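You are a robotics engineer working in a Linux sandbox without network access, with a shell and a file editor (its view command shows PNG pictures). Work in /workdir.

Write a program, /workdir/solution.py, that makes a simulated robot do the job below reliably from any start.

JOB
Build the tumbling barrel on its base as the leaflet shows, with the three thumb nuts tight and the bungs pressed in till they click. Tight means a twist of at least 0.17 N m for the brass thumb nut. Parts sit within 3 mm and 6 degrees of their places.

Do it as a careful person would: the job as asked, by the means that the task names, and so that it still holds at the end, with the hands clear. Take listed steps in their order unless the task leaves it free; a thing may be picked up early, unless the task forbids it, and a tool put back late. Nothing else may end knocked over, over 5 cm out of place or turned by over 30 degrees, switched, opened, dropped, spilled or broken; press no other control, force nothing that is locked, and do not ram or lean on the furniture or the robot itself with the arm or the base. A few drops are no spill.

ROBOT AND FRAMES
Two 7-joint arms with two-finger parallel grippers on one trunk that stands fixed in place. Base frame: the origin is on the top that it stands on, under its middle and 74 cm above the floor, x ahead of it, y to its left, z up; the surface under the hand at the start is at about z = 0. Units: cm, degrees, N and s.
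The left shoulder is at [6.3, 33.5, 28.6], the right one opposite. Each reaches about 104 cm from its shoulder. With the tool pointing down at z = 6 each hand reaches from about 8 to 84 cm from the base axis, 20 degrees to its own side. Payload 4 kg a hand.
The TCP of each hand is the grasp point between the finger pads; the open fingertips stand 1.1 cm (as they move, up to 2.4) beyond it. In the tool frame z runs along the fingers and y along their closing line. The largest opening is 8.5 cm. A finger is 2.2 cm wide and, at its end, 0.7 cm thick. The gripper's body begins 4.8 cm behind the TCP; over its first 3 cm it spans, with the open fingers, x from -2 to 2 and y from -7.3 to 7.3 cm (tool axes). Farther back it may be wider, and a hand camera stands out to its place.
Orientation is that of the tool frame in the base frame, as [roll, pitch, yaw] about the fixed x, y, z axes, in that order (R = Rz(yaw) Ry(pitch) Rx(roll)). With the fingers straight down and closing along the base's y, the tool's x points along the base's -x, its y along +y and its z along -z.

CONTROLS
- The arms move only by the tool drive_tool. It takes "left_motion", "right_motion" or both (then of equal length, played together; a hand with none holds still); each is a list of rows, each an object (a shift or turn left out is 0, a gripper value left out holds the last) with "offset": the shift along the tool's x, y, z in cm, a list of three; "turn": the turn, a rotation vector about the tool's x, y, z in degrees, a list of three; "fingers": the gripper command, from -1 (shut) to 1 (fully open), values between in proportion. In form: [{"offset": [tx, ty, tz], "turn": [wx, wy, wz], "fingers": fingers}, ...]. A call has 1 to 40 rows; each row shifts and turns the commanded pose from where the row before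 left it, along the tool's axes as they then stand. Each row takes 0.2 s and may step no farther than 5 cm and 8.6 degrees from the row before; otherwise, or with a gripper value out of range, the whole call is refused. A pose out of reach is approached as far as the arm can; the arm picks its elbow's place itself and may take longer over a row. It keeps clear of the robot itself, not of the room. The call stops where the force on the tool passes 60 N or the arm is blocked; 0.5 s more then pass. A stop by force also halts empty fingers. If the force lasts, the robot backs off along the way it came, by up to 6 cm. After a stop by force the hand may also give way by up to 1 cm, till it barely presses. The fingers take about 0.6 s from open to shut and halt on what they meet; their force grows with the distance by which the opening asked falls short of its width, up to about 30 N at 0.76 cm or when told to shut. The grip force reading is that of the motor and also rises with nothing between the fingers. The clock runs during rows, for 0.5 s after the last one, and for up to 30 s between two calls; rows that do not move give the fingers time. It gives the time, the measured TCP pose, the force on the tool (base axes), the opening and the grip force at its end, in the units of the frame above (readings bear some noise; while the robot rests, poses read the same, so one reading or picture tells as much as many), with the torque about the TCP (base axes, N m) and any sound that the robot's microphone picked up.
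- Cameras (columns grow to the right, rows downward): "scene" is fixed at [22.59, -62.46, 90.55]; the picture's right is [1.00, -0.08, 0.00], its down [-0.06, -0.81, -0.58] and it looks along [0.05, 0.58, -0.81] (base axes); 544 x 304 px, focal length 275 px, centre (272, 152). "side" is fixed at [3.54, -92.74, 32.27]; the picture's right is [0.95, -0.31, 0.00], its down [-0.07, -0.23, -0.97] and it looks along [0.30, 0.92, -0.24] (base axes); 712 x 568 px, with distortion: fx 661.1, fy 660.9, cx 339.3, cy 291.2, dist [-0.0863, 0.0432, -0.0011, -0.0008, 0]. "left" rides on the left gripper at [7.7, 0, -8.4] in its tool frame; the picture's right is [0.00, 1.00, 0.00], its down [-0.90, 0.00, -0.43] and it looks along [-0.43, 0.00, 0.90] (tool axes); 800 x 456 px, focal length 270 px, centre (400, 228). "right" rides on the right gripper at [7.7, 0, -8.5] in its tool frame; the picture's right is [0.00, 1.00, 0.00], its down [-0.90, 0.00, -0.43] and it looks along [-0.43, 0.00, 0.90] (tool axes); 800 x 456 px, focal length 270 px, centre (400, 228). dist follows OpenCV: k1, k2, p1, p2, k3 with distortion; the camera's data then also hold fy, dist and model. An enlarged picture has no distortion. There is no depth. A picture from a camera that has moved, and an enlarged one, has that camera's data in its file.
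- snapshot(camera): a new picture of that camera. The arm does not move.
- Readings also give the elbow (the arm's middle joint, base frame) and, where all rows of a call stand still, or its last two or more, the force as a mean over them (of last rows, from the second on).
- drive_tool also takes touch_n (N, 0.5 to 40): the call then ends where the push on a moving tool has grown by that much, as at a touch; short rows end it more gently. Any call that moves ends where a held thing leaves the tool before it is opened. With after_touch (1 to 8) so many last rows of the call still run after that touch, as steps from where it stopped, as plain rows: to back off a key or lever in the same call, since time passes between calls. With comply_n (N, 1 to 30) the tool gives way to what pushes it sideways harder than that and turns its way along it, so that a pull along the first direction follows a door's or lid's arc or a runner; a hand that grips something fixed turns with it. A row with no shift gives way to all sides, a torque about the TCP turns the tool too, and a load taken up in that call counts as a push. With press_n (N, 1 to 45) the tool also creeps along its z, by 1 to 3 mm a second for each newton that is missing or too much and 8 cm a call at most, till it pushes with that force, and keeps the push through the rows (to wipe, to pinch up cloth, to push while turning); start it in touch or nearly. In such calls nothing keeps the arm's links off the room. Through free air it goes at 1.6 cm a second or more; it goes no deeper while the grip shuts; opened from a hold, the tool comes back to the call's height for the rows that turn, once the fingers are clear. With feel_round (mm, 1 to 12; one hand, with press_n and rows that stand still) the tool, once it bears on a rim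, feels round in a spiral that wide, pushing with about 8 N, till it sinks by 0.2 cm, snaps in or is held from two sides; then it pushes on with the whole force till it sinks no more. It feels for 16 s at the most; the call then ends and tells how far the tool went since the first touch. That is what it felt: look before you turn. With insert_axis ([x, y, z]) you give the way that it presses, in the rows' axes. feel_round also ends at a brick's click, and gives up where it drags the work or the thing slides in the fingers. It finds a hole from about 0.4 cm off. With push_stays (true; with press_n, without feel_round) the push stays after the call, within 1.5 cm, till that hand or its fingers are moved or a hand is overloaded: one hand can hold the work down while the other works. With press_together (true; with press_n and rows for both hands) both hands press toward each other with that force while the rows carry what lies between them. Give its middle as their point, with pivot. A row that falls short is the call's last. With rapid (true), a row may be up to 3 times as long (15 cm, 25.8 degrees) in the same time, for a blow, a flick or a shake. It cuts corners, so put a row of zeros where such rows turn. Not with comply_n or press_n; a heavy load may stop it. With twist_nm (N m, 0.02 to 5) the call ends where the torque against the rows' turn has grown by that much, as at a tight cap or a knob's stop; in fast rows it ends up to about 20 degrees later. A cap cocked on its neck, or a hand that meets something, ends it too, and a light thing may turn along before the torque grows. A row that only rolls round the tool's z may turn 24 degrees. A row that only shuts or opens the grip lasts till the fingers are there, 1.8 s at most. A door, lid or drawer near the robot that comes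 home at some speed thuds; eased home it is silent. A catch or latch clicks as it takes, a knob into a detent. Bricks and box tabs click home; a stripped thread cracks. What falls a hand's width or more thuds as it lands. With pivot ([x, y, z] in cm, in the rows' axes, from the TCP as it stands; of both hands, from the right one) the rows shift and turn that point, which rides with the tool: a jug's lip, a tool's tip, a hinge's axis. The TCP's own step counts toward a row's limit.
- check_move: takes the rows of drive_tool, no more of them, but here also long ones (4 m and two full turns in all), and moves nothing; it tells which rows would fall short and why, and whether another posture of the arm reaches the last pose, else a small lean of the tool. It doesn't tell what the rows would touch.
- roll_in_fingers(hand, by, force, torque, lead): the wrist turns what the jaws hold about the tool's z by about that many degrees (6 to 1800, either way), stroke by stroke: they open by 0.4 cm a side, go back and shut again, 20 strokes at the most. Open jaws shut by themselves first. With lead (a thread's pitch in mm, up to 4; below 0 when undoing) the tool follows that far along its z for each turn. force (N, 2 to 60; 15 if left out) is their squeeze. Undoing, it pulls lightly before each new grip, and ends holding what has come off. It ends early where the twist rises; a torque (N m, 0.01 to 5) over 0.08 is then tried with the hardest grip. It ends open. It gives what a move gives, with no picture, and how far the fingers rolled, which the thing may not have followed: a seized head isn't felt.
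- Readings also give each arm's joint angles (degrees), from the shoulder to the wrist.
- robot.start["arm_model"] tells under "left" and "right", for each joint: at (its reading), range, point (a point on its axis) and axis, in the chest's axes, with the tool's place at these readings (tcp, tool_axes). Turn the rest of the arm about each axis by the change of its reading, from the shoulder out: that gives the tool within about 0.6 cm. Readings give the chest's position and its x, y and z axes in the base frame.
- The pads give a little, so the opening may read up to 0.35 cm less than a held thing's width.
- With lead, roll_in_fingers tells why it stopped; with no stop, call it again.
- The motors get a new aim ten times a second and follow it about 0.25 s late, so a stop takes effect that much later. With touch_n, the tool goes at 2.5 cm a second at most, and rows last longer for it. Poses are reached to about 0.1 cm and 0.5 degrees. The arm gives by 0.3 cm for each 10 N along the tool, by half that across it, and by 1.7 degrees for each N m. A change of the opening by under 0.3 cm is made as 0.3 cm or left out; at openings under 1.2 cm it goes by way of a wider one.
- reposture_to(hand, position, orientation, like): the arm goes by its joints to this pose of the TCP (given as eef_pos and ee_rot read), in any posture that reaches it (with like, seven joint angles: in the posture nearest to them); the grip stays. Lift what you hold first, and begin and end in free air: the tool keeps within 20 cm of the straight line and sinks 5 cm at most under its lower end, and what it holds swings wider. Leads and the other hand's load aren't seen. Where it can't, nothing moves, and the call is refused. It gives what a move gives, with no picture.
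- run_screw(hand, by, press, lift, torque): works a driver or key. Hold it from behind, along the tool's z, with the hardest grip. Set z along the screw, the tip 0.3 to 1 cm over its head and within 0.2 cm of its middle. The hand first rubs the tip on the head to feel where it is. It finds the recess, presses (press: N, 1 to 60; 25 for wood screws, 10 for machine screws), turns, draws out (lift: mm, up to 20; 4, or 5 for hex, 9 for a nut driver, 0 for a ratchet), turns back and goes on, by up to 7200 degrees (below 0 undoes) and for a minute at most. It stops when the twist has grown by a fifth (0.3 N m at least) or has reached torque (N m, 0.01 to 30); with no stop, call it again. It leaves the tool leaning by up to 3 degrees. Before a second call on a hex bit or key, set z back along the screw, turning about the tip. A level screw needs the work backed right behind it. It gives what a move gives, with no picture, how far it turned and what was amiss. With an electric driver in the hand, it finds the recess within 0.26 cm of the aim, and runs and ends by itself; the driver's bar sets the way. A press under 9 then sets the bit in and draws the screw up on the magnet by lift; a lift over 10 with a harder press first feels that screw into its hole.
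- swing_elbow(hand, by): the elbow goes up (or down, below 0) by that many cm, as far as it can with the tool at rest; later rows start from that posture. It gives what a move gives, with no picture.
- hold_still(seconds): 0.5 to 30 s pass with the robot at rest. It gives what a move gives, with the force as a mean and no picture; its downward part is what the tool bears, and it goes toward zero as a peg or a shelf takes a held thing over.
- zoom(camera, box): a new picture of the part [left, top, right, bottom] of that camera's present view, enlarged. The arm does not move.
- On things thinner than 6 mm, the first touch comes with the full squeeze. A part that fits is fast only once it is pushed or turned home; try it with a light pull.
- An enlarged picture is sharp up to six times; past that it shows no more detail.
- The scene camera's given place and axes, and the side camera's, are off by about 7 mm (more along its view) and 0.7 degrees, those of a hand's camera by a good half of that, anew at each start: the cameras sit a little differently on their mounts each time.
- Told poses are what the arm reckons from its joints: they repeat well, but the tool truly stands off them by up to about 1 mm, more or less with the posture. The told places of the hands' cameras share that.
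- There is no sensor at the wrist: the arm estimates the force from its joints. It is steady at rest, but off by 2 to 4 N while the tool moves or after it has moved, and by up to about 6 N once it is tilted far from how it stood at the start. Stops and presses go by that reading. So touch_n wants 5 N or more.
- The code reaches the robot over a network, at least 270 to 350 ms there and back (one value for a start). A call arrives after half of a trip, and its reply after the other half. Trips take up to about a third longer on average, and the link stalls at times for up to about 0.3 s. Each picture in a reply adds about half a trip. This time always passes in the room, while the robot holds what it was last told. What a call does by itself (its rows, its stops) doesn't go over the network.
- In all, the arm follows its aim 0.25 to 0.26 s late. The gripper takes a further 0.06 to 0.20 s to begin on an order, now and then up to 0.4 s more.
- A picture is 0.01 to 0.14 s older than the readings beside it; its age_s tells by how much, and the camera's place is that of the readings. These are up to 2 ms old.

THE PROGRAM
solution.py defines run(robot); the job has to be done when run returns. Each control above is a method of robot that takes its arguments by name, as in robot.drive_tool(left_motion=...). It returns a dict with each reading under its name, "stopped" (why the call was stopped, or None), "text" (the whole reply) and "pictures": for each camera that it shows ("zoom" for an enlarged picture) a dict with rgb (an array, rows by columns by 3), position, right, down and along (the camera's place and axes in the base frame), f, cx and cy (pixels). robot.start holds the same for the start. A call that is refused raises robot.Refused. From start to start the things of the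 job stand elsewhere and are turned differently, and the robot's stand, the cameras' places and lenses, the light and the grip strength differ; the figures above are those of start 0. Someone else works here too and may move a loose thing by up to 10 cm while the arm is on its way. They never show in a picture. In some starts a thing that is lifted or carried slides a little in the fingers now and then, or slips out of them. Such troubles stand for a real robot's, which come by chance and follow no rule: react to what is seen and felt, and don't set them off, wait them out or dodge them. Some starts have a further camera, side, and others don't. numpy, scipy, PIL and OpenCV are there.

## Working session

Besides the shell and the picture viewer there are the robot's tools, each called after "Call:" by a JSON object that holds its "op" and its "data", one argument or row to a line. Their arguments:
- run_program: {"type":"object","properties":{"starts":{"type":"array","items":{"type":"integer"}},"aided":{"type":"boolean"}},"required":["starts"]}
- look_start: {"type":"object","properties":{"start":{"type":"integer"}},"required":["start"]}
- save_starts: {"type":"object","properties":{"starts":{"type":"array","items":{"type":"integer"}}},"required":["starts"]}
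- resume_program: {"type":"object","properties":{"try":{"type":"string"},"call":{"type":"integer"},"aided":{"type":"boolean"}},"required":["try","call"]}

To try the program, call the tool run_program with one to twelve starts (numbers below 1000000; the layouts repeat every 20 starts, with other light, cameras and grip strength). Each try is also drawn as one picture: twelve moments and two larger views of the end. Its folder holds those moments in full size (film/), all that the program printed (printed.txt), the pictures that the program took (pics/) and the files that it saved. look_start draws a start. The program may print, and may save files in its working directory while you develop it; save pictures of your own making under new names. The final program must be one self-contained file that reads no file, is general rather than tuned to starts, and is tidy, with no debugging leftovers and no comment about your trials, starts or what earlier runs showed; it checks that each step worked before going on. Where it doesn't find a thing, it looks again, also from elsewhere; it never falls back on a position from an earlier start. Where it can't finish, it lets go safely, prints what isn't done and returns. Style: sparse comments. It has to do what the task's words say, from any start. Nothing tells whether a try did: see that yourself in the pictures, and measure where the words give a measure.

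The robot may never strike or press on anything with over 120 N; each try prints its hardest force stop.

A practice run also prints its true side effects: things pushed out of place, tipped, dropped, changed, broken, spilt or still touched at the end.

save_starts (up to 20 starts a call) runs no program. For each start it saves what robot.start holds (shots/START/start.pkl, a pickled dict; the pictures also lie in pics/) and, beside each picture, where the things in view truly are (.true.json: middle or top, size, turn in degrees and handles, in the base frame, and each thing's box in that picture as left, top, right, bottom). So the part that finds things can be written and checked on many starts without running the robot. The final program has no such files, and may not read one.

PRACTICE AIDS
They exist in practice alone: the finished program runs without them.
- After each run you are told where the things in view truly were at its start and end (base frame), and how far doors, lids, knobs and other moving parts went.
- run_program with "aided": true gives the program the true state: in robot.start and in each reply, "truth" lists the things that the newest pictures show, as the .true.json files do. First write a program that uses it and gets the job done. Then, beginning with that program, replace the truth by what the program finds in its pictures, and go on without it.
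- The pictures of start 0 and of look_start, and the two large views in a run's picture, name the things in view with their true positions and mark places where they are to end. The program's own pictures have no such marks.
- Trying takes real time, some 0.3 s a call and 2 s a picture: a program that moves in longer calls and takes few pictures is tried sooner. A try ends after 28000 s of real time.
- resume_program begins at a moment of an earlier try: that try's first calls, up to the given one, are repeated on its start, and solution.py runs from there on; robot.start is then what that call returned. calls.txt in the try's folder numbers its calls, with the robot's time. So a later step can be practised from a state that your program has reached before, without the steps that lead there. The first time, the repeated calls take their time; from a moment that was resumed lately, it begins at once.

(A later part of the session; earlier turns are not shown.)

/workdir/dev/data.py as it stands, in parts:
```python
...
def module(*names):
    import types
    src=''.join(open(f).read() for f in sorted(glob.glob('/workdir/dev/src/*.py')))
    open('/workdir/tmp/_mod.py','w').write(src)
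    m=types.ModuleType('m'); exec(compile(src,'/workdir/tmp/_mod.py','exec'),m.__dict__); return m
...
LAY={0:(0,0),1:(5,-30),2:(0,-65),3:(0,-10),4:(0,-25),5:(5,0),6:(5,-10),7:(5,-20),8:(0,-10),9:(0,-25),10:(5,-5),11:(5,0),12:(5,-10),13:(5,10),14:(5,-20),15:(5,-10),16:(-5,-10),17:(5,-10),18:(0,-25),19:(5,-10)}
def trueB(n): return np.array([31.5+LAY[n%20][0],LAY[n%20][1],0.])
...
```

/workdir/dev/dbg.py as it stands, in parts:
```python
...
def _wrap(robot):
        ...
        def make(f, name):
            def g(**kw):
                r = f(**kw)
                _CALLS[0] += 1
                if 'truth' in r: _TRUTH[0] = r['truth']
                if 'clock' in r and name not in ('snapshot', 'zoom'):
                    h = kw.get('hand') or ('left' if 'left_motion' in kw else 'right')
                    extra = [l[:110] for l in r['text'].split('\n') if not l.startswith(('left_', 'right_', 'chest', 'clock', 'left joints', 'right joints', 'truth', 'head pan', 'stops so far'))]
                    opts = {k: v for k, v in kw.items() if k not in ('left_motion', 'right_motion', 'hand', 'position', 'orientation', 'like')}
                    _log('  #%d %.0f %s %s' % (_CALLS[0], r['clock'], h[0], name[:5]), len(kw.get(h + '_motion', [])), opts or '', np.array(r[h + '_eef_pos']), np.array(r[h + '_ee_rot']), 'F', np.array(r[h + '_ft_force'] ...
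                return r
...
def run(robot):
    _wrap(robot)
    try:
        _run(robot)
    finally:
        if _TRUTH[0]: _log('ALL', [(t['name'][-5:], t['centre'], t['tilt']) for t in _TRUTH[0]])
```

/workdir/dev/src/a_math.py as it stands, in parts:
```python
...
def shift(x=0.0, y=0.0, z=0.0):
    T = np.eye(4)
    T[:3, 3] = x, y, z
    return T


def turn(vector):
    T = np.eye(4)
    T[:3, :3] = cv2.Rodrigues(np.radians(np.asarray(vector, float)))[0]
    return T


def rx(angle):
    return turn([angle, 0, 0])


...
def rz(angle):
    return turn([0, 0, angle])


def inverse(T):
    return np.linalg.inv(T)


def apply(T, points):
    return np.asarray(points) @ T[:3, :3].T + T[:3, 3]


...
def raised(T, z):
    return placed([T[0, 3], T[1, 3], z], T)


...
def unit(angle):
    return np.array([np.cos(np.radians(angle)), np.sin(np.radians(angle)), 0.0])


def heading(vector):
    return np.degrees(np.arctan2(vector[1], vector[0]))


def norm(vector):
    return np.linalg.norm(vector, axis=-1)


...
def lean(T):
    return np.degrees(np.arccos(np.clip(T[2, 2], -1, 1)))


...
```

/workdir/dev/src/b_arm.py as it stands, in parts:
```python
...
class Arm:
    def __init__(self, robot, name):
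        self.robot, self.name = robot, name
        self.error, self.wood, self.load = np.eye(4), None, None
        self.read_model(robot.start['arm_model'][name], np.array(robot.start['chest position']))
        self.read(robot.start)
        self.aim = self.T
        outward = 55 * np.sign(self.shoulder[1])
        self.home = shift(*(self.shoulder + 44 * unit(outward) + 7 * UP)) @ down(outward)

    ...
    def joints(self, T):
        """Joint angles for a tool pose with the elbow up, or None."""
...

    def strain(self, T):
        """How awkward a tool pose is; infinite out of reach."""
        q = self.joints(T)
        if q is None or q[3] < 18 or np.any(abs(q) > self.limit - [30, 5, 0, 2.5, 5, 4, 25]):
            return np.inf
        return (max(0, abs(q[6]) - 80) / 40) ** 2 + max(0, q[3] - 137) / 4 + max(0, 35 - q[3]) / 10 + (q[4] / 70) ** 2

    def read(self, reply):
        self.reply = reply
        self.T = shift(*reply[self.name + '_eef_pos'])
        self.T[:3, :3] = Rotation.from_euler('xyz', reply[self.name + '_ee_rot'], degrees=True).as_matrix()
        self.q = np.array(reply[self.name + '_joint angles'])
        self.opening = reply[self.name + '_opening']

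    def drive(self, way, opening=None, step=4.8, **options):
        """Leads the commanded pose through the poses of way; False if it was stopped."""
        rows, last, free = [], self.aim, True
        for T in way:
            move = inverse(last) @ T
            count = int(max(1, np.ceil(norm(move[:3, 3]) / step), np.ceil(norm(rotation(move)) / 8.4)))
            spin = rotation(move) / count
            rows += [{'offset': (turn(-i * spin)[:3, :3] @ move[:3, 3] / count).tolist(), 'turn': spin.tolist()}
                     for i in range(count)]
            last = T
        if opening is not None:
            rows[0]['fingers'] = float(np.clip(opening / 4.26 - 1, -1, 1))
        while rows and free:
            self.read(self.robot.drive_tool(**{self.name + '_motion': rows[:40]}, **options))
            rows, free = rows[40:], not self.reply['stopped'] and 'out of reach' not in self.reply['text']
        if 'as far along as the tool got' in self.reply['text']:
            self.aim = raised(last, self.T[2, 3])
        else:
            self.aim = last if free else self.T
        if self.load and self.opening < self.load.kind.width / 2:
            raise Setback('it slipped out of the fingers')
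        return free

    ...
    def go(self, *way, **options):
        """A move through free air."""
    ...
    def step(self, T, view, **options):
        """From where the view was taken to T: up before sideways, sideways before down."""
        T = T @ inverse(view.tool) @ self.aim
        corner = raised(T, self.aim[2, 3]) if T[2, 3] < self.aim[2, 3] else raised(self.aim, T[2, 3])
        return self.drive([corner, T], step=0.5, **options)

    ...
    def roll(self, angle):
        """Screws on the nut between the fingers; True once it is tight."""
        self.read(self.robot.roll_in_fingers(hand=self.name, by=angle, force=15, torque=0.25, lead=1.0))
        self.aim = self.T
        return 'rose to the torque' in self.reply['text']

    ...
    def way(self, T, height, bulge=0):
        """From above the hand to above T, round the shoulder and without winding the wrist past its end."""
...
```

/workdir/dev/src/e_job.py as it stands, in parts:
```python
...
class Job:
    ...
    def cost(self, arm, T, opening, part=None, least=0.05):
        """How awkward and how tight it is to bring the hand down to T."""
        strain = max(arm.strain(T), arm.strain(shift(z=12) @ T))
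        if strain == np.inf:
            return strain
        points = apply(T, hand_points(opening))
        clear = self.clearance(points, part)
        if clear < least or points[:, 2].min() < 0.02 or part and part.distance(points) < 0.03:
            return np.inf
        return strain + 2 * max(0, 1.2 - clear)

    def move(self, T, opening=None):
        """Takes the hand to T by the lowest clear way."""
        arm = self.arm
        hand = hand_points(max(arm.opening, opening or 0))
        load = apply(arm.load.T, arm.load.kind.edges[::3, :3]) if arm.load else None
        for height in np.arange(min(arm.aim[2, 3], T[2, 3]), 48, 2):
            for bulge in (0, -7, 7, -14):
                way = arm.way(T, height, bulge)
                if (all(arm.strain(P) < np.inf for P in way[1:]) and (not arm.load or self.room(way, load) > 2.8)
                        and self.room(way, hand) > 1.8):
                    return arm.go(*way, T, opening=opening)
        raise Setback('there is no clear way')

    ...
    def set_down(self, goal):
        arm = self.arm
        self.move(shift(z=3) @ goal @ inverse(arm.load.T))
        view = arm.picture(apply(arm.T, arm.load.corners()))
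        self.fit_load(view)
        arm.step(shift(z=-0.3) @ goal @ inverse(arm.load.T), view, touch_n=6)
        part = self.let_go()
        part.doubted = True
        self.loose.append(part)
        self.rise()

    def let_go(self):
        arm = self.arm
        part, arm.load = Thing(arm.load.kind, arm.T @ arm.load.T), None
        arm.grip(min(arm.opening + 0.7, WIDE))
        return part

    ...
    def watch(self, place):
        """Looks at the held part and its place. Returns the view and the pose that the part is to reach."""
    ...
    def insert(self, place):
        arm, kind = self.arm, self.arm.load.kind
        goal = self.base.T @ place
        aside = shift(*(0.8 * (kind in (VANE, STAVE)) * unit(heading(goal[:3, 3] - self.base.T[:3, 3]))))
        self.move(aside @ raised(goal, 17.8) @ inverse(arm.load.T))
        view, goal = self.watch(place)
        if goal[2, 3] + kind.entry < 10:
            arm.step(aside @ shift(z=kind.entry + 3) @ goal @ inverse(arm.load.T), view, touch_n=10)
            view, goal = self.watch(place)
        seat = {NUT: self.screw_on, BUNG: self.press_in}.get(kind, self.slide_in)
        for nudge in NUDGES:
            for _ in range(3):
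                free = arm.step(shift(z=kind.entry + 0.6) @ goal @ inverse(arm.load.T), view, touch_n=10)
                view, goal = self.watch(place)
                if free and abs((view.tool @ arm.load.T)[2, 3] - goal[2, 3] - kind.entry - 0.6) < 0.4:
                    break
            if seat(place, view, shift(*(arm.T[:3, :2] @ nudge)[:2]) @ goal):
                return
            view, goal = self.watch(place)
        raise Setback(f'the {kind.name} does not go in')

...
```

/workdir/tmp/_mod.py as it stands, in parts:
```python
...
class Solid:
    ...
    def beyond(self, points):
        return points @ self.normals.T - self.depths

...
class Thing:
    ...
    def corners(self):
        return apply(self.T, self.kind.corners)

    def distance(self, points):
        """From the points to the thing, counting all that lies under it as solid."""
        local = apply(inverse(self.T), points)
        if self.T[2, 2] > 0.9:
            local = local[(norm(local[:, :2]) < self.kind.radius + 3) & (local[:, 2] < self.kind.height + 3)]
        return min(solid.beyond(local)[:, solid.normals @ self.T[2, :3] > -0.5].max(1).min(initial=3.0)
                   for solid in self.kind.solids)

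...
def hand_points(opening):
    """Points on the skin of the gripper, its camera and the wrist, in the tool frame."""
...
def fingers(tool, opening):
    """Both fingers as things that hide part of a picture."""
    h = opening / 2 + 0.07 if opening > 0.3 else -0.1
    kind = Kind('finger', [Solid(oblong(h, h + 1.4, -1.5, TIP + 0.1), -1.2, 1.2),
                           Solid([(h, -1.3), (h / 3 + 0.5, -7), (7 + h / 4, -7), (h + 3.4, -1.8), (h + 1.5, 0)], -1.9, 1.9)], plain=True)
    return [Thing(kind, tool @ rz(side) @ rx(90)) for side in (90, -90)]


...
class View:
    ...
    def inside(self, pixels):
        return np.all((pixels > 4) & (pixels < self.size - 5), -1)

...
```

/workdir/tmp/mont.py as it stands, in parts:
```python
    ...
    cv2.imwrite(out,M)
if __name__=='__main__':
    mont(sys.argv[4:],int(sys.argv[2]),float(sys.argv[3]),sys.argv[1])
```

Call:
{"op": "run_program", "data": {
  "starts": [54,55,56,51],
  "aided": true
}}

```text
start 54: the program crashed; ended at 11 s after 4 calls; force stops 0; side effects: none; picture: runs/020_start54/film.png
truly, at the start (base frame, cm): wooden stave middle [26.5, -2.0, 5.6], turned -90.0 degrees; wooden stave middle [30.5, -2.0, 5.6], turned -90.0 degrees; wooden stave middle [34.5, -2.0, 5.6], turned -90.0 degrees; wooden stave middle [38.5, -2.0, 5.6], turned -90.0 degrees; wooden stave middle [42.5, -2.0, 5.6], turned -90.0 degrees; wooden stave middle [46.5, -2.0, 5.6], turned -90.0 degrees; blue vane middle [26.5, 7.5, 5.5], turned -90.0 degrees; blue vane middle [31.0, 7.5, 5.5], turned -90.0 degrees; blue vane middle [35.5, 7.5, 5.5], turned -90.0 degrees; six-sided axle middle [44.0, 7.5, 7.6], turned -90.0 degrees; spacer tube middle [29.5, 14.4, 5.6], turned -90.0 degrees;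 spacer tube middle [36.5, 14.4, 5.6], turned -90.0 degrees; spacer tube middle [43.5, 14.4, 5.6], turned -90.0 degrees; green end plate middle [23.9, -49.6, 1.9], turned 12.0 degrees; brass thumb nut middle [57.4, -49.0, 0.8], turned -104.0 degrees; orange bung middle [22.4, -21.7, 1.2], turned -71.0 degrees
truly, at the end (base frame, cm): wooden stave middle [26.5, -2.0, 5.6], turned -90.0 degrees; wooden stave middle [30.5, -2.0, 5.6], turned -90.0 degrees; wooden stave middle [34.5, -2.0, 5.6], turned -90.0 degrees; wooden stave middle [38.5, -2.0, 5.6], turned -90.0 degrees; wooden stave middle [42.5, -2.0, 5.6], turned -90.0 degrees; wooden stave middle [46.5, -2.0, 5.6], turned -90.0 degrees; blue vane middle [26.5, 7.5, 5.5], turned -90.0 degrees; blue vane middle [31.0, 7.5, 5.5], turned -90.0 degrees; blue vane middle [35.5, 7.5, 5.5], turned -90.0 degrees; six-sided axle middle [44.0, 7.5, 7.6], turned -90.0 degrees; spacer tube middle [29.5, 14.4, 5.6], turned -90.0 degrees; spacer tube middle [36.5, 14.4, 5.6], turned -90.0 degrees; spacer tube middle [43.5, 14.4, 5.6], turned -90.0 degrees; green end plate middle [23.9, -49.6, 1.9], turned 12.0 degrees; brass thumb nut middle [57.4, -49.0, 0.8], turned -104.0 degrees; orange bung middle [22.4, -21.7, 1.2], turned -71.0 degrees
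Not done: there is no clear way.
Traceback (most recent call last):
  File "solution.py", line 1181, in run
    _run(robot)
    ~~~~^^^^^^^
  File "solution.py", line 1102, in run
    job.park()
    ~~~~~~~~^^
  File "solution.py", line 731, in park
    self.move(self.arm.home)
    ~~~~~~~~~^^^^^^^^^^^^^^^
  File "solution.py", line 714, in move
    raise Setback('there is no clear way')
<run_path>.Setback: there is no clear way

start 55: the program crashed; ended at 2 s after 2 calls; force stops 0; side effects: none; picture: runs/020_start55/film.png
truly, at the start (base frame, cm): wooden stave middle [26.5, 8.0, 5.6], turned -90.0 degrees; wooden stave middle [30.5, 8.0, 5.6], turned -90.0 degrees; wooden stave middle [34.5, 8.0, 5.6], turned -90.0 degrees; wooden stave middle [38.5, 8.0, 5.6], turned -90.0 degrees; wooden stave middle [42.5, 8.0, 5.6], turned -90.0 degrees; wooden stave middle [46.5, 8.0, 5.6], turned -90.0 degrees; blue vane middle [26.5, 17.5, 5.5], turned -90.0 degrees; blue vane middle [31.0, 17.5, 5.5], turned -90.0 degrees; blue vane middle [35.5, 17.5, 5.5], turned -90.0 degrees; six-sided axle middle [44.0, 17.5, 7.6], turned -90.0 degrees; spacer tube middle [29.5, 24.4, 5.6], turned -90.0 degrees; spacer tube middle [36.5, 24.4, 5.6], turned -90.0 degrees; spacer tube middle [43.5, 24.4, 5.6], turned -90.0 degrees; green end plate middle [30.1, -32.3, 1.9], turned -89.0 degrees; brass thumb nut middle [27.2, -49.3, 0.8], turned -21.0 degrees; orange bung middle [50.3, -48.7, 1.5], turned 80.0 degrees
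truly, at the end (base frame, cm): wooden stave middle [26.5, 8.0, 5.6], turned -90.0 degrees; wooden stave middle [30.5, 8.0, 5.6], turned -90.0 degrees; wooden stave middle [34.5, 8.0, 5.6], turned -90.0 degrees; wooden stave middle [38.5, 8.0, 5.6], turned -90.0 degrees; wooden stave middle [42.5, 8.0, 5.6], turned -90.0 degrees; wooden stave middle [46.5, 8.0, 5.6], turned -90.0 degrees; blue vane middle [26.5, 17.5, 5.5], turned -90.0 degrees; blue vane middle [31.0, 17.5, 5.5], turned -90.0 degrees; blue vane middle [35.5, 17.5, 5.5], turned -90.0 degrees; six-sided axle middle [44.0, 17.5, 7.6], turned -90.0 degrees; spacer tube middle [29.5, 24.4, 5.6], turned -90.0 degrees; spacer tube middle [36.5, 24.4, 5.6], turned -90.0 degrees; spacer tube middle [43.5, 24.4, 5.6], turned -90.0 degrees; green end plate middle [30.1, -32.3, 1.9], turned -89.0 degrees; brass thumb nut middle [27.2, -49.3, 0.8], turned -21.0 degrees; orange bung middle [50.3, -48.7, 1.5], turned 80.0 degrees
Not done: there is no clear way.
Traceback (most recent call last):
  File "solution.py", line 1181, in run
    _run(robot)
    ~~~~^^^^^^^
  File "solution.py", line 1102, in run
    job.park()
    ~~~~~~~~^^
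  File "solution.py", line 731, in park
    self.move(self.arm.home)
    ~~~~~~~~~^^^^^^^^^^^^^^^
  File "solution.py", line 714, in move
    raise Setback('there is no clear way')
<run_path>.Setback: there is no clear way

start 56: the program crashed; ended at 2 s after 2 calls; force stops 0; side effects: none; picture: runs/020_start56/film.png
truly, at the start (base frame, cm): wooden stave middle [16.5, 8.0, 5.6], turned -90.0 degrees; wooden stave middle [20.5, 8.0, 5.6], turned -90.0 degrees; wooden stave middle [24.5, 8.0, 5.6], turned -90.0 degrees; wooden stave middle [28.5, 8.0, 5.6], turned -90.0 degrees; wooden stave middle [32.5, 8.0, 5.6], turned -90.0 degrees; wooden stave middle [36.5, 8.0, 5.6], turned -90.0 degrees; blue vane middle [16.5, 17.5, 5.5], turned -90.0 degrees; blue vane middle [21.0, 17.5, 5.5], turned -90.0 degrees; blue vane middle [25.5, 17.5, 5.5], turned -90.0 degrees; six-sided axle middle [34.0, 17.5, 7.6], turned -90.0 degrees; spacer tube middle [19.5, 24.4, 5.6], turned -90.0 degrees; spacer tube middle [26.5, 24.4, 5.6], turned -90.0 degrees; spacer tube middle [33.5, 24.4, 5.6], turned -90.0 degrees; green end plate middle [21.6, -31.3, 1.9], turned -90.0 degrees; brass thumb nut middle [14.2, -51.1, 0.8], turned 116.0 degrees; orange bung middle [39.7, -20.3, 1.2], turned 79.0 degrees
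truly, at the end (base frame, cm): wooden stave middle [16.5, 8.0, 5.6], turned -90.0 degrees; wooden stave middle [20.5, 8.0, 5.6], turned -90.0 degrees; wooden stave middle [24.5, 8.0, 5.6], turned -90.0 degrees; wooden stave middle [28.5, 8.0, 5.6], turned -90.0 degrees; wooden stave middle [32.5, 8.0, 5.6], turned -90.0 degrees; wooden stave middle [36.5, 8.0, 5.6], turned -90.0 degrees; blue vane middle [16.5, 17.5, 5.5], turned -90.0 degrees; blue vane middle [21.0, 17.5, 5.5], turned -90.0 degrees; blue vane middle [25.5, 17.5, 5.5], turned -90.0 degrees; six-sided axle middle [34.0, 17.5, 7.6], turned -90.0 degrees; spacer tube middle [19.5, 24.4, 5.6], turned -90.0 degrees; spacer tube middle [26.5, 24.4, 5.6], turned -90.0 degrees; spacer tube middle [33.5, 24.4, 5.6], turned -90.0 degrees; green end plate middle [21.6, -31.3, 1.9], turned -90.0 degrees; brass thumb nut middle [14.2, -51.1, 0.8], turned 116.0 degrees; orange bung middle [39.7, -20.3, 1.2], turned 79.0 degrees
Not done: there is no clear way.
Traceback (most recent call last):
  File "solution.py", line 1181, in run
    _run(robot)
    ~~~~^^^^^^^
  File "solution.py", line 1102, in run
    job.park()
    ~~~~~~~~^^
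  File "solution.py", line 731, in park
    self.move(self.arm.home)
    ~~~~~~~~~^^^^^^^^^^^^^^^
  File "solution.py", line 714, in move
    raise Setback('there is no clear way')
<run_path>.Setback: there is no clear way

start 51: the program crashed; ended at 2 s after 2 calls; force stops 0; side effects: none; picture: runs/020_start51/film.png
truly, at the start (base frame, cm): wooden stave middle [26.5, 18.0, 5.6], turned -90.0 degrees; wooden stave middle [30.5, 18.0, 5.6], turned -90.0 degrees; wooden stave middle [34.5, 18.0, 5.6], turned -90.0 degrees; wooden stave middle [38.5, 18.0, 5.6], turned -90.0 degrees; wooden stave middle [42.5, 18.0, 5.6], turned -90.0 degrees; wooden stave middle [46.5, 18.0, 5.6], turned -90.0 degrees; blue vane middle [26.5, 27.5, 5.5], turned -90.0 degrees; blue vane middle [31.0, 27.5, 5.5], turned -90.0 degrees; blue vane middle [35.5, 27.5, 5.5], turned -90.0 degrees; six-sided axle middle [44.0, 27.5, 7.6], turned -90.0 degrees; spacer tube middle [29.5, 34.4, 5.6], turned -90.0 degrees; spacer tube middle [36.5, 34.4, 5.6], turned -90.0 degrees; spacer tube middle [43.5, 34.4, 5.6], turned -90.0 degrees; green end plate middle [23.5, -25.3, 1.9], turned -1.0 degrees; brass thumb nut middle [41.3, -19.4, 0.8], turned 118.0 degrees; orange bung middle [27.2, -40.0, 1.2], turned 149.0 degrees
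truly, at the end (base frame, cm): wooden stave middle [26.5, 18.0, 5.6], turned -90.0 degrees; wooden stave middle [30.5, 18.0, 5.6], turned -90.0 degrees; wooden stave middle [34.5, 18.0, 5.6], turned -90.0 degrees; wooden stave middle [38.5, 18.0, 5.6], turned -90.0 degrees; wooden stave middle [42.5, 18.0, 5.6], turned -90.0 degrees; wooden stave middle [46.5, 18.0, 5.6], turned -90.0 degrees; blue vane middle [26.5, 27.5, 5.5], turned -90.0 degrees; blue vane middle [31.0, 27.5, 5.5], turned -90.0 degrees; blue vane middle [35.5, 27.5, 5.5], turned -90.0 degrees; six-sided axle middle [44.0, 27.5, 7.6], turned -90.0 degrees; spacer tube middle [29.5, 34.4, 5.6], turned -90.0 degrees; spacer tube middle [36.5, 34.4, 5.6], turned -90.0 degrees; spacer tube middle [43.5, 34.4, 5.6], turned -90.0 degrees; green end plate middle [23.5, -25.3, 1.9], turned -1.0 degrees; brass thumb nut middle [41.3, -19.4, 0.8], turned 118.0 degrees; orange bung middle [27.2, -40.0, 1.2], turned 149.0 degrees
Not done: there is no clear way.
Traceback (most recent call last):
  File "solution.py", line 1181, in run
    _run(robot)
    ~~~~^^^^^^^
  File "solution.py", line 1102, in run
    job.park()
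    ~~~~~~~~^^
  File "solution.py", line 731, in park
    self.move(self.arm.home)
    ~~~~~~~~~^^^^^^^^^^^^^^^
  File "solution.py", line 714, in move
    raise Setback('there is no clear way')
<run_path>.Setback: there is no clear way
```

```bash
cd /workdir && cat > dev/mock.py <<'E'
"""Offline stand-in for the robot: exact kinematics, flat-shaded pictures, crude contact. For logic checks only."""
import sys, os, pickle, glob, json, time, types, numpy as np, cv2
sys.path.insert(0, '/workdir/dev')
from data import LAY, trueB
from scipy.spatial.transform import Rotation
def load(*extra):
    src = ''.join(open(f).read() for f in sorted(glob.glob('/workdir/dev/src/*.py')) + list(extra))
    path = '/workdir/tmp/_mock%d.py' % os.getpid(); open(path, 'w').write(src)
    m = types.ModuleType('m'); exec(compile(src, path, 'exec'), m.__dict__); return m
COL = dict(axle=(170, 170, 175), vane=(45, 70, 140), stave=(190, 140, 90), tube=(160, 160, 165), plate=(80, 125, 85), nut=(170, 130, 25), bung=(235, 105, 35),
           base=(25, 25, 25), rack=(105, 115, 125), leaflet=(215, 205, 190), strip=(110, 120, 130), column=(200, 200, 200), finger=(35, 35, 35))
class Mock:
    class Refused(Exception): pass
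    def __init__(self, S, n, loose):
        self.S, self.start = S, pickle.load(open(f'/workdir/shots/{n % 20}/start.pkl', 'rb'))
        self.A = {h: S.Arm(self, h) for h in ('left', 'right')}
        self.T = {h: a.T for h, a in self.A.items()}; self.op = dict(left=8.52, right=8.52); self.held = dict(left=None, right=None)
        self.q = {h: a.q for h, a in self.A.items()}
        B = S.shift(*trueB(n)); self.base = S.Thing(S.BASE, B); K = B @ S.shift(0, 18)
        self.fixed = [self.base, S.Thing(S.RACK, K), S.Thing(S.LEAFLET, B @ S.shift(16.3) @ S.rx(90)), S.Thing(S.STRIP, B)]
        self.parts = [S.Thing(k, K @ T) for k, T in S.STOCK] + [S.Thing(k, B @ S.shift(x, y) @ S.rz(17 * x)) for k, x, y in loose]
        self.clock, self.rolled, self.hook, self.rng = 0, 0, None, np.random.default_rng(n)
        self.err = {h: S.shift(*self.rng.normal(0, .2, 3)) @ S.turn(self.rng.normal(0, .3, 3)) for h in self.A}
        self.worst = []
    def reply(self, **more):
        r = dict(clock=self.clock, stopped=None, text='')
        for h, T in self.T.items():
            q = self.A[h].joints(T); self.q[h] = self.q[h] if q is None else q
            r.update({h + '_eef_pos': T[:3, 3].tolist(), h + '_ee_rot': Rotation.from_matrix(T[:3, :3]).as_euler('xyz', degrees=True).tolist(), h + '_joint angles': self.q[h].tolist(),
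                      h + '_opening': self.op[h], h + '_ft_force': [0, 0, 0]})
        r['truth'] = [dict(name=p.kind.name, centre=p.at().round(2).tolist(), tilt=round(self.S.lean(p.T))) for p in self.parts]
        r.update(more); return r
    def floor(self, p):
        S = self.S; l = S.apply(S.inverse(self.base.T), p.T[:3, 3])
        for k, places in S.STEPS:
            for P in places:
                if k is p.kind and S.norm(P[:2, 3] - l[:2]) < .5: return P[2, 3] + (.55 if k is S.NUT else .3 if k is S.BUNG and not getattr(p, 'snapped', 0) else 0)
        return 0
    def drive_tool(self, left_motion=None, right_motion=None, touch_n=None, press_n=None):
        S = self.S; h = 'left' if left_motion else 'right'; rows = left_motion or right_motion
        assert 1 <= len(rows) <= 40
        for row in rows:
            assert S.norm(row['offset']) <= 5 and S.norm(row['turn']) <= 8.6
            self.clock += .2
            T = self.T[h] @ S.shift(*row['offset']) @ S.turn(row['turn'])
            if self.A[h].joints(T) is None or self.A[h].joints(T)[3] > 147: return self.reply(text='out of reach')
            p = self.held[h]
            if p:
                P = T @ S.inverse(self.T[h]) @ p.T; low = S.apply(P, p.kind.corners)[:, 2].min() - self.floor(S.Thing(p.kind, P))
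                if press_n: p.snapped = 1; p.T = S.raised(p.T, 10.9); return self.reply(heard='snap')
                if low < -.04 and P[2, 3] < p.T[2, 3] - 1e-6:
                    up = S.shift(z=-low); self.T[h], p.T = up @ T, up @ P
                    return self.reply(stopped='touch', text='as far along as the tool got')
                p.T = P
                if self.hook and self.hook(self, h, p):
                    self.T[h] = T; self.held[h] = None; self.op[h] = 0; return self.reply(stopped='the held thing left the tool', heard='thud')
            self.T[h] = T
            pts = S.apply(T, S.hand_points(self.op[h]))
            for t in self.fixed + self.parts:
                if t is not p and t.kind is not S.NUT and t.distance(pts) < -.05: self.worst.append((round(self.clock), t.kind.name, round(t.distance(pts), 2)))
            if 'fingers' in row:
                want = (row['fingers'] + 1) * 4.26; self.held[h] = None
                if want < self.op[h]:
                    for t in self.parts:
                        line = S.apply(T, [[x, y, z] for x in (-.8, -.4, 0, .4, .8) for z in (.5, 1.2, 1.8, 2.2) for y in np.arange(-self.op[h] / 2, self.op[h] / 2, .02)])
                        loc = S.apply(S.inverse(t.T), line); inside = np.any([s.beyond(loc).max(1) < 0 for s in t.kind.solids], 0)
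                        if inside.any():
                            y = S.apply(S.inverse(T), line[inside])[:, 1]
                            if np.ptp(y) > want: want = np.ptp(y); self.held[h] = t; t.T = S.shift(*(-(y.max() + y.min()) / 2 * T[:3, 1])) @ t.T; break
                elif p and self.floor(p) == 0: self.settle(p)
                self.op[h] = float(round(want, 2))
        return self.reply()
    def settle(self, p):
        S = self.S
        if S.lean(p.T) < (3 if p.kind.height > 5 else 60): p.T = S.shift(*p.T[:2, 3]) @ S.rz(S.heading(p.T[:, 0]))
        p.T = S.shift(z=-p.corners()[:, 2].min()) @ p.T
    def reposture_to(self, hand, **k): return self.reply()
    def roll_in_fingers(self, hand, by, **k):
        S = self.S; p = self.held[hand] or self.nut; self.nut = p; self.held[hand] = None; self.op[hand] = 3.7; self.clock += by / 14
        drop = min(by / 3600, p.T[2, 3] - 11.6); p.T = S.shift(z=-drop) @ p.T; self.T[hand] = S.shift(z=-drop) @ self.T[hand] @ S.rz(150)
        return self.reply(text='the twist at the wrist rose to the torque asked for' if p.T[2, 3] < 11.601 else '')
    def hold_still(self, seconds): return self.reply()
    def snapshot(self, camera): return self.reply(pictures={camera: self.render(camera, [0, 0, 800, 456])})
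    def zoom(self, camera, box): return self.reply(pictures={'zoom': self.render(camera, box)})
    def render(self, h, box):
        S = self.S; told = self.T[h] @ S.MOUNT; C = told @ self.err[h]; k = 800 / (box[2] - box[0]); f = S.FOCAL * k; c = (S.CENTRE - box[:2]) * k
        u, v = np.meshgrid((np.arange(800) + .5 - c[0]) / f, (np.arange(456) + .5 - c[1]) / f); u, v = u.astype(np.float32), v.astype(np.float32)
        im = np.zeros((456, 800, 3), np.float32); inv = np.zeros((456, 800), np.float32); W = S.inverse(C)
        def face(P, col):
            P = S.apply(W, P); n = np.cross(P[1] - P[0], P[2] - P[0]); d = n @ P[0]
            if d >= 0: return
            Q = []
            for a, b in zip(P, np.roll(P, -1, 0)):
                if a[2] > 1: Q.append(a)
                if (a[2] > 1) != (b[2] > 1): Q.append(a + (b - a) * (1 - a[2]) / (b[2] - a[2]))
            if len(Q) < 3: return
            Q = np.array(Q); px = c - .5 + f * Q[:, :2] / Q[:, 2:]
            x0, y0 = np.clip(px.min(0), 0, [800, 456]).astype(int); x1, y1 = np.clip(px.max(0) + 2, 0, [800, 456]).astype(int)
            if x1 <= x0 or y1 <= y0: return
            X, Y = np.arange(x0, x1, dtype=np.float32)[None], np.arange(y0, y1, dtype=np.float32)[:, None]; m = np.ones((y1 - y0, x1 - x0), bool)
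            for a, b in zip(px, np.roll(px, -1, 0)): m &= (b[0] - a[0]) * (Y - a[1]) - (b[1] - a[1]) * (X - a[0]) <= 0
            z = (n[0] * u[y0:y1, x0:x1] + n[1] * v[y0:y1, x0:x1] + n[2]) / d; m &= z > inv[y0:y1, x0:x1]
            inv[y0:y1, x0:x1][m] = z[m]; nw = C[:3, :3] @ n / S.norm(n)
            im[y0:y1, x0:x1][m] = np.array(col) * (.68 + .3 * nw[2] + .17 * nw[0] + .1 * nw[1])
        face(np.array([[-10, -150, 0], [80, -150, 0], [80, 100, 0], [-10, 100, 0.]]), (200, 150, 100))
        for t in self.fixed + self.parts + S.fingers(self.T[h], self.op[h]):
            for i, s in enumerate(t.kind.solids):
                col = (230, 230, 230) if t.kind is S.BASE and (i == 0 or s.high > 5) else COL[t.kind.name]
                lo, hi = np.split(S.apply(t.T, s.corners), 2)
                if S.norm(lo[0] - lo[1]) < 1e-9: continue
                face(hi, col); face(lo[::-1], col)
                for j in range(len(lo)): face(np.array([lo[j - 1], lo[j], hi[j], hi[j - 1]]), col)
            holes = {'plate': [(r, 1.6, d * S.unit(a)) for a in S.THIRDS for r, d in ((.45, 8.5), (1.05, 3.6))], 'nut': [(.4, 1.5, 0)]}.get(t.kind.name, [])
            for r, z, at in holes: face(S.apply(t.T, [at + r * S.unit(a) + [0, 0, z + .005] for a in range(0, 360, 15)]), (30, 30, 30))
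        im = cv2.GaussianBlur(im, (0, 0), .7) + self.rng.normal(0, 1.5, im.shape).astype(np.float32)
        return dict(rgb=np.clip(im, 0, 255).astype(np.uint8), position=told[:3, 3].tolist(), right=told[:3, 0].tolist(), down=told[:3, 1].tolist(), along=told[:3, 2].tolist(), f=f, cx=c[0], cy=c[1])
LOOSE = {0: 'n22,-25 n22,-32 n7,-33 b13,-35 b11,-44 b-3,-43 p-8,-26', 1: 'n13,-5 n7,-15 n2,-38 b18,-41 b2,-25 b24,-26 p-14,-25', 2: 'n-1,-25 n5,-44 n-21,-6 b14,-26 b1,-34 b20,-40 p-20,-26',
         3: 'n23,-30 n7,-22 n10,-41 b12,-2 b4,-36 b-5,-43 p-8,-22', 5: 'n26,-27 n16,-35 n-16,0 b12,0 b11,-22 b4,-25 p-9,-23', 7: 'n13,9 n20,-25 n17,-33 b13,-10 b18,-44 b4,-35 p-10,-24',
         9: 'n4,-22 n0,-35 n19,-22 b27,-34 b20,-29 b12,-34 p-14,-26', 13: 'n12,9 n3,-20 n-4,-25 b1,-27 b6,-47 b0,-34 p-20,-24', 14: 'n23,-35 n21,-29 n10,-30 b20,-44 b-14,-10 b-14,-1 p-12.6,-29.6',
         16: 'n20,-33 n0,-50 n-12.3,-41.1 b13,-10 b13,-20 b-3,-37 p-4.9,-21.3'}
def make(S, n):
    return Mock(S, n, [({'n': S.NUT, 'b': S.BUNG, 'p': S.PLATE}[w[0]], *map(float, w[1:].split(','))) for w in LOOSE.get(n % 20, LOOSE[0]).split()])
def workdir(name):
    d = '/workdir/runs/mock_%s' % name; os.makedirs(d, exist_ok=True); os.chdir(d)
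    for f in glob.glob('*'): os.remove(f)
if __name__ == '__main__':
    n = int(sys.argv[1]); workdir(n); S = load('/workdir/dev/dbg.py'); r = make(S, n); t = time.time()
    S.run(r); print(n, 'clock %.0f real %.0f' % (r.clock, time.time() - t), r.worst[:10])
E
python3 - <<'E'
p='/workdir/dev/src/b_arm.py'; s=open(p).read()
s=s.replace('''    def strain(self, T):
        """How awkward a tool pose is; infinite out of reach."""
        q = self.joints(T)
        if q is None or q[3] < 18 or np.any(abs(q) > self.limit - [30, 5, 0, 2.5, 5, 4, 25]):
            return np.inf
''','''    def strain(self, T):
        """How awkward a tool pose is; infinite out of reach."""
        q = self.joints(T)
        if q is None or q[3] < 18 or np.any(abs(q) > self.limit - [30, 5, 0, 2.5, 5, 4, 0]):
            return np.inf
''')
open(p,'w').write(s)
import pickle
print(pickle.load(open('/workdir/shots/0/start.pkl','rb'))['arm_model']['right']['range'])
E
export OMP_NUM_THREADS=1 OPENBLAS_NUM_THREADS=1; (timeout 550 python3 dev/mock.py 14 2>&1 | tail -20) & (timeout 550 python3 dev/mock.py 13 2>&1 | tail -20); wait
```

```text
[[-175.0, 175.0], [-126.0, 126.0], [-175.0, 175.0], [2.0, 145.0], [-175.0, 175.0], [-117.0, 117.0], [-175.0, 175.0]]
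stave: there is no clear way
stave: there is no clear way
stave: there is no clear way
stave: there is no clear way
stave: there is no clear way
stave: there is no clear way
stave: there is no clear way
stave: there is no clear way
Not done: a stave could not be mounted.
14 clock 236 real 42 []
The barrel is built.
13 clock 954 real 88 []
```

```bash
cd /workdir && grep -n -m1 -B14 '!!!' runs/mock_14/log.txt | cut -c1-220; grep -v '^  #' runs/mock_13/log.txt | cut -c1-200 | sed -n '1,32p'
```

```text
334-  #214 220 l drive 1  [ 33.67 -24.85  15.27] [-179.97   -0.03  -30.13] F [0 0 0] op 1.48 q [ 64  53   0  51   0  76 -34] ['']
335-    best [215] check base 0.81 [0.81 0.81] [ 36.51 -20.     0.01] yaw -0.1 lean 0.0 moved [-0.01 -0.    0.01] 
336-    best [215] check stave 0.85 [0.85 0.87] [ 33.67 -24.81   0.82] yaw 149.8 lean 0.1 moved [-0.03  0.03  0.02] ERR [0.01 0.01 0.02] tilt 0
337-  #216 221 l drive 3  [ 33.67 -24.85  17.27] [-179.97   -0.03  -30.13] F [0 0 0] op 1.48 q [ 64  52   0  49   0  79 -34] ['']
338-  #217 221 l drive 1  [ 33.67 -24.85  21.  ] [-179.97   -0.03  -30.13] F [0 0 0] op 1.48 q [ 64  51   0  44   0  85 -34] ['']
339-===== mount stave [ 2.8  -4.85  0.8 ] yaw -150.0 lean 0.0 cpu 40
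340-> take stave [26.49 -1.98  0.64] yaw -90.1 lean 0.0 left [ 0.    0.   10.93] yaw 0.0 lean 180.0  cpu 40
341-  #218 223 l drive 10  [26.49 -1.98 15.57] [179.99  -0.01 -90.1 ] F [0 0 0] op 2.3 q [ 60  24   0 107   0  49  30] ['']
342-    fit [219] take stave 0.96 [26.51 -2.01  0.64] yaw -90.2 lean 0.0 moved [ 0.03 -0.03  0.  ] ERR [ 0.01 -0.02  0.04] tilt 0
343-  #220 225 l drive 9 {'touch_n': 10} [26.51 -2.02 11.57] [179.99   0.05 -90.16] F [0 0 0] op 2.3 q [ 60  28   0 110   0  42  30] ['']
344-    fit [221] take stave 0.96 [26.51 -2.02  0.65] yaw -90.1 lean 0.1 moved [ 0. -0.  0.] ERR [ 0.01 -0.02  0.05] tilt 0
345-  #222 225 l drive 1  [26.51 -2.02 11.57] [179.99   0.05 -90.16] F [0 0 0] op 0.78 q [ 60  28   0 110   0  42  30] ['']
346-  #223 226 l drive 4  [26.51 -2.02 14.07] [179.99   0.05 -90.16] F [0 0 0] op 0.78 q [ 60  25   0 109   0  46  30] ['']
347-> insert [ 2.8  -4.85  0.8 ] yaw -150.0 lean 0.0 cpu 41
348:!!! insert Setback there is no clear way
> survey cpu 1
> calibrate cpu 3
  error [ 0.38  0.22 -0.07] [ 0.55  0.08 -0.05] base [36.5 10.   0. ] yaw 0.0 lean 0.0 [0.27 0.38] ['right']
> calibrate cpu 5
  error [ 0.36 -0.47  0.2 ] [0.27 0.39 0.11] base [36.5 10.   0. ] yaw 0.0 lean 0.0 [0.27 0.38] ['right', 'left']
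> measure_rack cpu 7
    fit [35, 37] measure_rack stocked rack 0.72 [36.5  28.01  0.02] yaw -0.0 lean 0.1 moved [-0.   -0.49  0.02] 
  loose [('nut', [48.7, 19.2]), ('nut', [39.6, -9.9]), ('nut', [32.6, -14.9]), ('bung', [37.7, -16.9]), ('bung', [42.6, -36.7]), ('bung', [36.7, -23.8])]
===== mount axle [0.  0.  0.8] yaw 0.0 lean 0.0 cpu 8
> take axle [44.   37.51  0.63] yaw 90.0 lean 0.1 left [ 0.   -0.   10.93] yaw -120.0 lean 180.0  cpu 8
    fit [39] take axle 0.69 [43.95 37.53  0.63] yaw 89.9 lean 0.1 moved [-0.05  0.03  0.  ] ERR [-0.06  0.04  0.03] tilt 0
    fit [41] take axle 0.80 [43.94 37.54  0.63] yaw 89.9 lean 0.1 moved [-0.01  0.01  0.  ] ERR [-0.08  0.05  0.03] tilt 0
> insert [0.  0.  0.8] yaw 120.0 lean 0.0 cpu 9
    best [45] watch axle 0.82 [0.82 0.53 0.83] [36.56 10.   17.82] yaw 120.0 lean 0.1 moved [ 0.05 -0.    0.02] ERR [-0.05 -0.    0.05] tilt 0
    best [45] watch base 0.82 [0.82 0.82] [36.52 10.01  0.  ] yaw -0.1 lean 0.0 moved [0.02 0.   0.  ] 
  watch off [ 0.04 -0.01 17.02] rot [ 0.   -0.11  0.11]
    best [47] watch axle 0.83 [0.83 0.57 0.83] [36.52 10.01  5.19] yaw 119.9 lean 0.0 moved [ 0.    0.   -0.01] ERR [-0.05  0.01  0.04] tilt 0
    best [47] watch base 0.83 [0.83 0.83] [36.46 10.    0.  ] yaw -0.0 lean 0.0 moved [-0.06 -0.    0.  ] 
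  watch off [0.06 0.01 4.39] rot [ 0.01 -0.02 -0.04]
    best [49] watch axle 0.83 [0.83 0.54 0.83] [36.46 10.    2.8 ] yaw 119.9 lean 0.0 moved [-0. -0.  0.] ERR [-0.05  0.    0.05] tilt 0
    best [49] watch base 0.81 [0.81 0.81] [36.45 10.    0.01] yaw -0.1 lean 0.0 moved [-0.01  0.    0.01] 
  watch off [ 0.01 -0.    2.  ] rot [-0.01  0.    0.  ]
> slide_in [0.  0.  0.8] yaw 120.0 lean 0.0  [36.45 10.    0.8 ] yaw 119.9 lean 0.0 cpu 10
    best [51] watch axle 0.79 [0.79 0.47 0.79] [36.47 10.    0.85] yaw 119.9 lean 0.1 moved [ 0.02 -0.    0.  ] ERR [-0.04  0.    0.05] tilt 0
    best [51] watch base 0.84 [0.84 0.84] [36.44 10.    0.01] yaw 0.0 lean 0.0 moved [-0.01 -0.    0.01] 
  watch off [ 0.03 -0.    0.05] rot [-0.01 -0.07 -0.08]
> check axle [0.  0.  0.8] yaw 120.0 lean 0.0 cpu 11
    best [55] check base 0.86 [0.86 0.86] [36.47 10.    0.  ] yaw 0.0 lean 0.0 moved [0.03 0.   0.  ] 
    best [55] check axle 0.68 [0.68 0.68] [36.44 10.01  0.82] yaw 120.0 lean 0.1 moved [-0.03  0.    0.02] ERR [-0.06  0.01  0.02] tilt 0
===== mount vane [2.81 1.62 0.8 ] yaw 30.0 lean 0.0 cpu 11
> take vane [35.5  37.51  0.62] yaw 90.0 lean 0.1 left [0.   0.   8.43] yaw 0.0 lean 180.0  cpu 11
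    fit [59] take vane 0.91 [35.5  37.42  0.62] yaw 89.9 lean 0.0 moved [ 0.01 -0.09  0.  ] ERR [ 0.   -0.08  0.02] tilt 0
```

```bash
cd /workdir && python3 - <<'E'
p='/workdir/dev/src/b_arm.py'; s=open(p).read()
s=s.replace("max(0, 35 - q[3]) / 10","max(0, 50 - q[3]) / 8")
open(p,'w').write(s)
p='/workdir/dev/src/e_job.py'; s=open(p).read()
s=s.replace("strain = max(arm.strain(T), arm.strain(shift(z=12) @ T))","strain = max(arm.strain(T), arm.strain(raised(T, max(T[2, 3], 30))))")
s=s.replace('''    def move(self, T, opening=None):
        """Takes the hand to T by the lowest clear way."""''','''    def move(self, T, opening=None):
        """Takes the hand to T by the lowest clear way; with a load, it stays above T at the height of the way."""''')
s=s.replace("return arm.go(*way, T, opening=opening)","return arm.go(*way, way[-1] if arm.load else T, opening=opening)")
s=s.replace('''        self.move(aside @ raised(goal, 17.8) @ inverse(arm.load.T))
        view, goal = self.watch(place)
        if goal[2, 3] + kind.entry < 10:
''','''        self.move(aside @ shift(z=kind.entry + 3) @ goal @ inverse(arm.load.T))
        view, goal = self.watch(place)
        if (view.tool @ arm.load.T)[2, 3] > goal[2, 3] + kind.entry + 6:
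''')
s=s.replace('''        arm.step(shift(z=-0.3) @ goal @ inverse(arm.load.T), view, touch_n=6)
        part = self.let_go()''','''        arm.step(shift(z=-0.3) @ goal @ inverse(arm.load.T), view, touch_n=6)
        part = self.let_go()''')
open(p,'w').write(s)
E
export OMP_NUM_THREADS=1 OPENBLAS_NUM_THREADS=1; (for n in 14 2 16; do timeout 550 python3 dev/mock.py $n 2>&1 | tail -8; done) & (for n in 9 5 1; do timeout 550 python3 dev/mock.py $n 2>&1 | tail -8; done); wait
```

```text
The barrel is built.
14 clock 950 real 121 []
nut: the nut is not where it was
nut: the nut is not where it was
nut: the nut is not where it was
nut: the nut is not where it was
nut: the nut is not where it was
nut: the nut is not where it was
Not done: a nut could not be mounted.
2 clock 681 real 72 []
    job.park()
    ~~~~~~~~^^
  File "/workdir/tmp/_mock4114.py", line 731, in park
    self.move(self.arm.home)
    ~~~~~~~~~^^^^^^^^^^^^^^^
  File "/workdir/tmp/_mock4114.py", line 714, in move
    raise Setback('there is no clear way')
m.Setback: there is no clear way
Still running in the background as job /tmp/bash_jobs.1000/e0729425f2dd (pid 4095).
```

```bash
cd /workdir && kill -- -$(cat /tmp/bash_jobs.1000/e0729425f2dd/pid); for n in 2 16 9; do echo "== $n"; grep -n -m2 -B12 '!!!' runs/mock_$n/log.txt | cut -c1-220; done; tail -5 runs/mock_9/log.txt | cut -c1-200
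```

```text
== 2
528-  #327 423 r drive 21  [ 31.49 -56.51  14.78] [180.     0.    30.08] F [0 0 0] op 3.7 q [-43  18   0 119   0  43  73] ['']
529-  #328 487 r roll_ 0 {'by': 900, 'force': 15, 'torque': 0.25, 'lead': 1.0} [ 31.49 -56.51  14.56] [-180.      0.   -119.92] F [0 0 0] op 3.7 q [-43  18   0 119   0  43 -77] ['the twist at the wrist rose to the torque
530-> check nut [-0.   8.5 11.6] yaw 30.0 lean 0.0 cpu 64
531-  #329 488 r drive 3  [ 31.49 -56.51  16.56] [-180.      0.   -119.92] F [0 0 0] op 3.7 q [-43  16   0 117   0  47 -77] ['']
532-  #330 488 r drive 1  [ 31.49 -56.51  17.56] [-180.      0.   -119.92] F [0 0 0] op 3.7 q [-43  15   0 116   0  49 -77] ['']
533-    best [331] check plate 0.87 [0.87 0.85] [ 31.52 -64.99  10.04] yaw 120.0 lean 0.0 moved [0.02 0.02 0.  ] ERR [0.01 0.01 0.03] tilt 0
534-    best [331] check nut 0.95 [0.95 0.95] [ 31.51 -56.47  11.6 ] yaw 30.0 lean 0.0 moved [-0.01  0.01  0.  ] ERR [0.01 0.03 0.  ] tilt 0
535-  #332 489 r drive 2  [ 31.49 -56.51  19.56] [-180.      0.   -119.92] F [0 0 0] op 3.7 q [-43  13   0 114   0  53 -77] ['']
536-  #333 489 r drive 1  [ 31.49 -56.51  21.  ] [-180.      0.   -119.92] F [0 0 0] op 3.7 q [-43  12   0 112   0  56 -77] ['']
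537-===== mount nut [-7.36 -4.25 11.6 ] yaw -150.0 lean 0.0 cpu 65
538-> examine nut [  36.53 -109.08    0.  ] yaw 0.0 lean 0.0 cpu 65
539-  #334 492 r drive 14  [  32.56 -102.19   22.6 ] [180. -20. -60.] F [0 0 0] op 8.5 q [-70  50   0  46  -4  64  12] ['']
540:!!! examine Setback the nut is not where it was
--
570-  #358 601 r drive 21  [ 24.12 -69.25  14.78] [180.    -0.    14.94] F [0 0 0] op 3.7 q [-63  24   0 108   0  48  78] ['']
571-  #359 665 r roll_ 0 {'by': 900, 'force': 15, 'torque': 0.25, 'lead': 1.0} [ 24.12 -69.25  14.56] [-180.      0.   -135.06] F [0 0 0] op 3.7 q [-63  24   0 108   0  47 -72] ['the twist at the wrist rose to the torque
572-> check nut [-7.36 -4.25 11.6 ] yaw 30.0 lean 0.0 cpu 69
573-  #360 666 r drive 2  [ 24.12 -69.25  16.56] [-180.      0.   -135.06] F [0 0 0] op 3.7 q [-63  23   0 107   0  51 -72] ['']
574-  #361 666 r drive 1  [ 24.12 -69.25  17.56] [-180.      0.   -135.06] F [0 0 0] op 3.7 q [-63  22   0 106   0  52 -72] ['']
575-    best [362] check plate 0.82 [0.82 0.82] [ 31.52 -64.99  10.04] yaw 119.9 lean 0.0 moved [0.03 0.02 0.  ] ERR [0.01 0.01 0.03] tilt 0
576-    best [362] check nut 0.95 [0.95 0.95] [ 24.16 -69.23  11.6 ] yaw 29.9 lean 0.0 moved [0.01 0.01 0.  ] ERR [0.02 0.02 0.  ] tilt 0
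577-  #363 666 r drive 2  [ 24.12 -69.25  19.56] [-180.      0.   -135.06] F [0 0 0] op 3.7 q [-63  20   0 104   0  56 -72] ['']
578-  #364 667 r drive 1  [ 24.12 -69.25  21.  ] [-180.      0.   -135.06] F [0 0 0] op 3.7 q [-63  19   0 102   0  59 -72] ['']
579-===== mount nut [ 7.36 -4.25 11.6 ] yaw -30.0 lean 0.0 cpu 69
580-> examine nut [  36.52 -109.02    0.  ] yaw 0.0 lean 0.0 cpu 69
581-  #365 669 r drive 12  [  32.54 -102.13   22.6 ] [-180.  -20.  -60.] F [0 0 0] op 8.5 q [-70  50   0  46  -4  64  12] ['']
582:!!! examine Setback the nut is not where it was
== 16
474-> examine plate [ 25.71 -31.27   0.  ] yaw 0.0 lean 0.0 cpu 60
475-  #293 311 r drive 7  [ 25.71 -31.27  19.64] [180.   0. -60.] F [0 0 0] op 8.5 q [  5  -6   0 135   0  51 -65] ['']
476-  #295 315 r drive 22  [ 25.71 -31.27  19.64] [-180.    0.   90.] F [0 0 0] op 8.5 q [  5  -6   0 135   0  51  85] ['']
477-    best [294, 296] examine plate 0.77 [0.38 0.36 0.77 0.37 0.36 0.35] [ 21.6  -31.3    0.04] yaw 36.7 lean 0.1 moved [-0.47 -0.12  0.04] ERR [-0.01  0.    0.04] tilt 0
478-> take plate [ 21.6  -31.3    0.04] yaw 36.7 lean 0.1 right [ 0.42 -0.24  4.31] yaw -30.0 lean 160.0  cpu 62
479-  #298 318 r drive 13  [ 22.07 -31.24   8.63] [179.99  19.88   6.7 ] F [0 0 0] op 4.9 q [  6  23   0 138   0  39   0] ['']
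480-    fit [299] take plate 0.79 [ 21.56 -31.29   0.06] yaw 36.7 lean 0.2 moved [-0.04  0.01  0.02] ERR [-0.05  0.01  0.06] tilt 0
481-  #300 320 r drive 10 {'touch_n': 10} [ 22.03 -31.23   4.36] [179.95  19.8    6.7 ] F [0 0 0] op 4.9 q [  6  31   0 140   0  29   0] ['']
482-    fit [301] take plate 0.75 [ 21.55 -31.29   0.06] yaw 36.7 lean 0.2 moved [-0.01  0.    0.01] ERR [-0.06  0.02  0.06] tilt 0
483-  #302 320 r drive 1  [ 22.03 -31.23   4.36] [179.95  19.8    6.7 ] F [0 0 0] op 3.38 q [  6  31   0 140   0  29   0] ['']
484-  #303 321 r drive 4  [ 22.03 -31.23   6.86] [179.95  19.8    6.7 ] F [0 0 0] op 3.38 q [  6  26   0 139   0  35   0] ['']
485-> insert [-0.  0. 10.] yaw 120.0 lean 0.0 cpu 63
486:!!! insert Setback there is no clear way
487-  #304 321 r drive 2  [ 22.03 -31.23   8.86] [179.95  19.8    6.7 ] F [0 0 0] op 3.38 q [  6  22   0 138   0  40   0] ['']
488-  #305 322 r drive 3  [ 22.03 -31.23  21.  ] [179.95  19.8    6.7 ] F [0 0 0] op 3.38 q [  6   4   0 127   0  69   0] ['']
489-> insert [-0.  0. 10.] yaw 120.0 lean 0.0 cpu 64
490:!!! insert Setback there is no clear way
== 9
  #2294 2866 r drive 4  [ 31.53 -63.02  21.  ] [179.91   0.    30.02] F [0 0 0] op 3.18 q [-50  18   0 105   0  58  80] ['']
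> examine nut [ 50.52 -47.01   0.02] yaw -0.0 lean 0.0 cpu 547
  #2295 2871 r drive 26  [ 50.52 -47.01  10.02] [-180.   -0. -150.] F [0 0 0] op 8.5 q [ -17   35    0   99    0   46 -133] ['']
  #2297 2874 r drive 11  [ 50.52 -50.18   9.47] [-180.   20.  -90.] F [0 0 0] op 8.5 q [-32  43   0  88 -19  61 -47] ['']
    best [2296, 2298] examine nut 0.93 [0.93 0.39 0.93] [ 50.52 -47.01   0.02] yaw -0.0 lean 0.0 moved [0.01 0.15 0.02] ERR [ 0.02 -0.01  0.02] tilt 0
```

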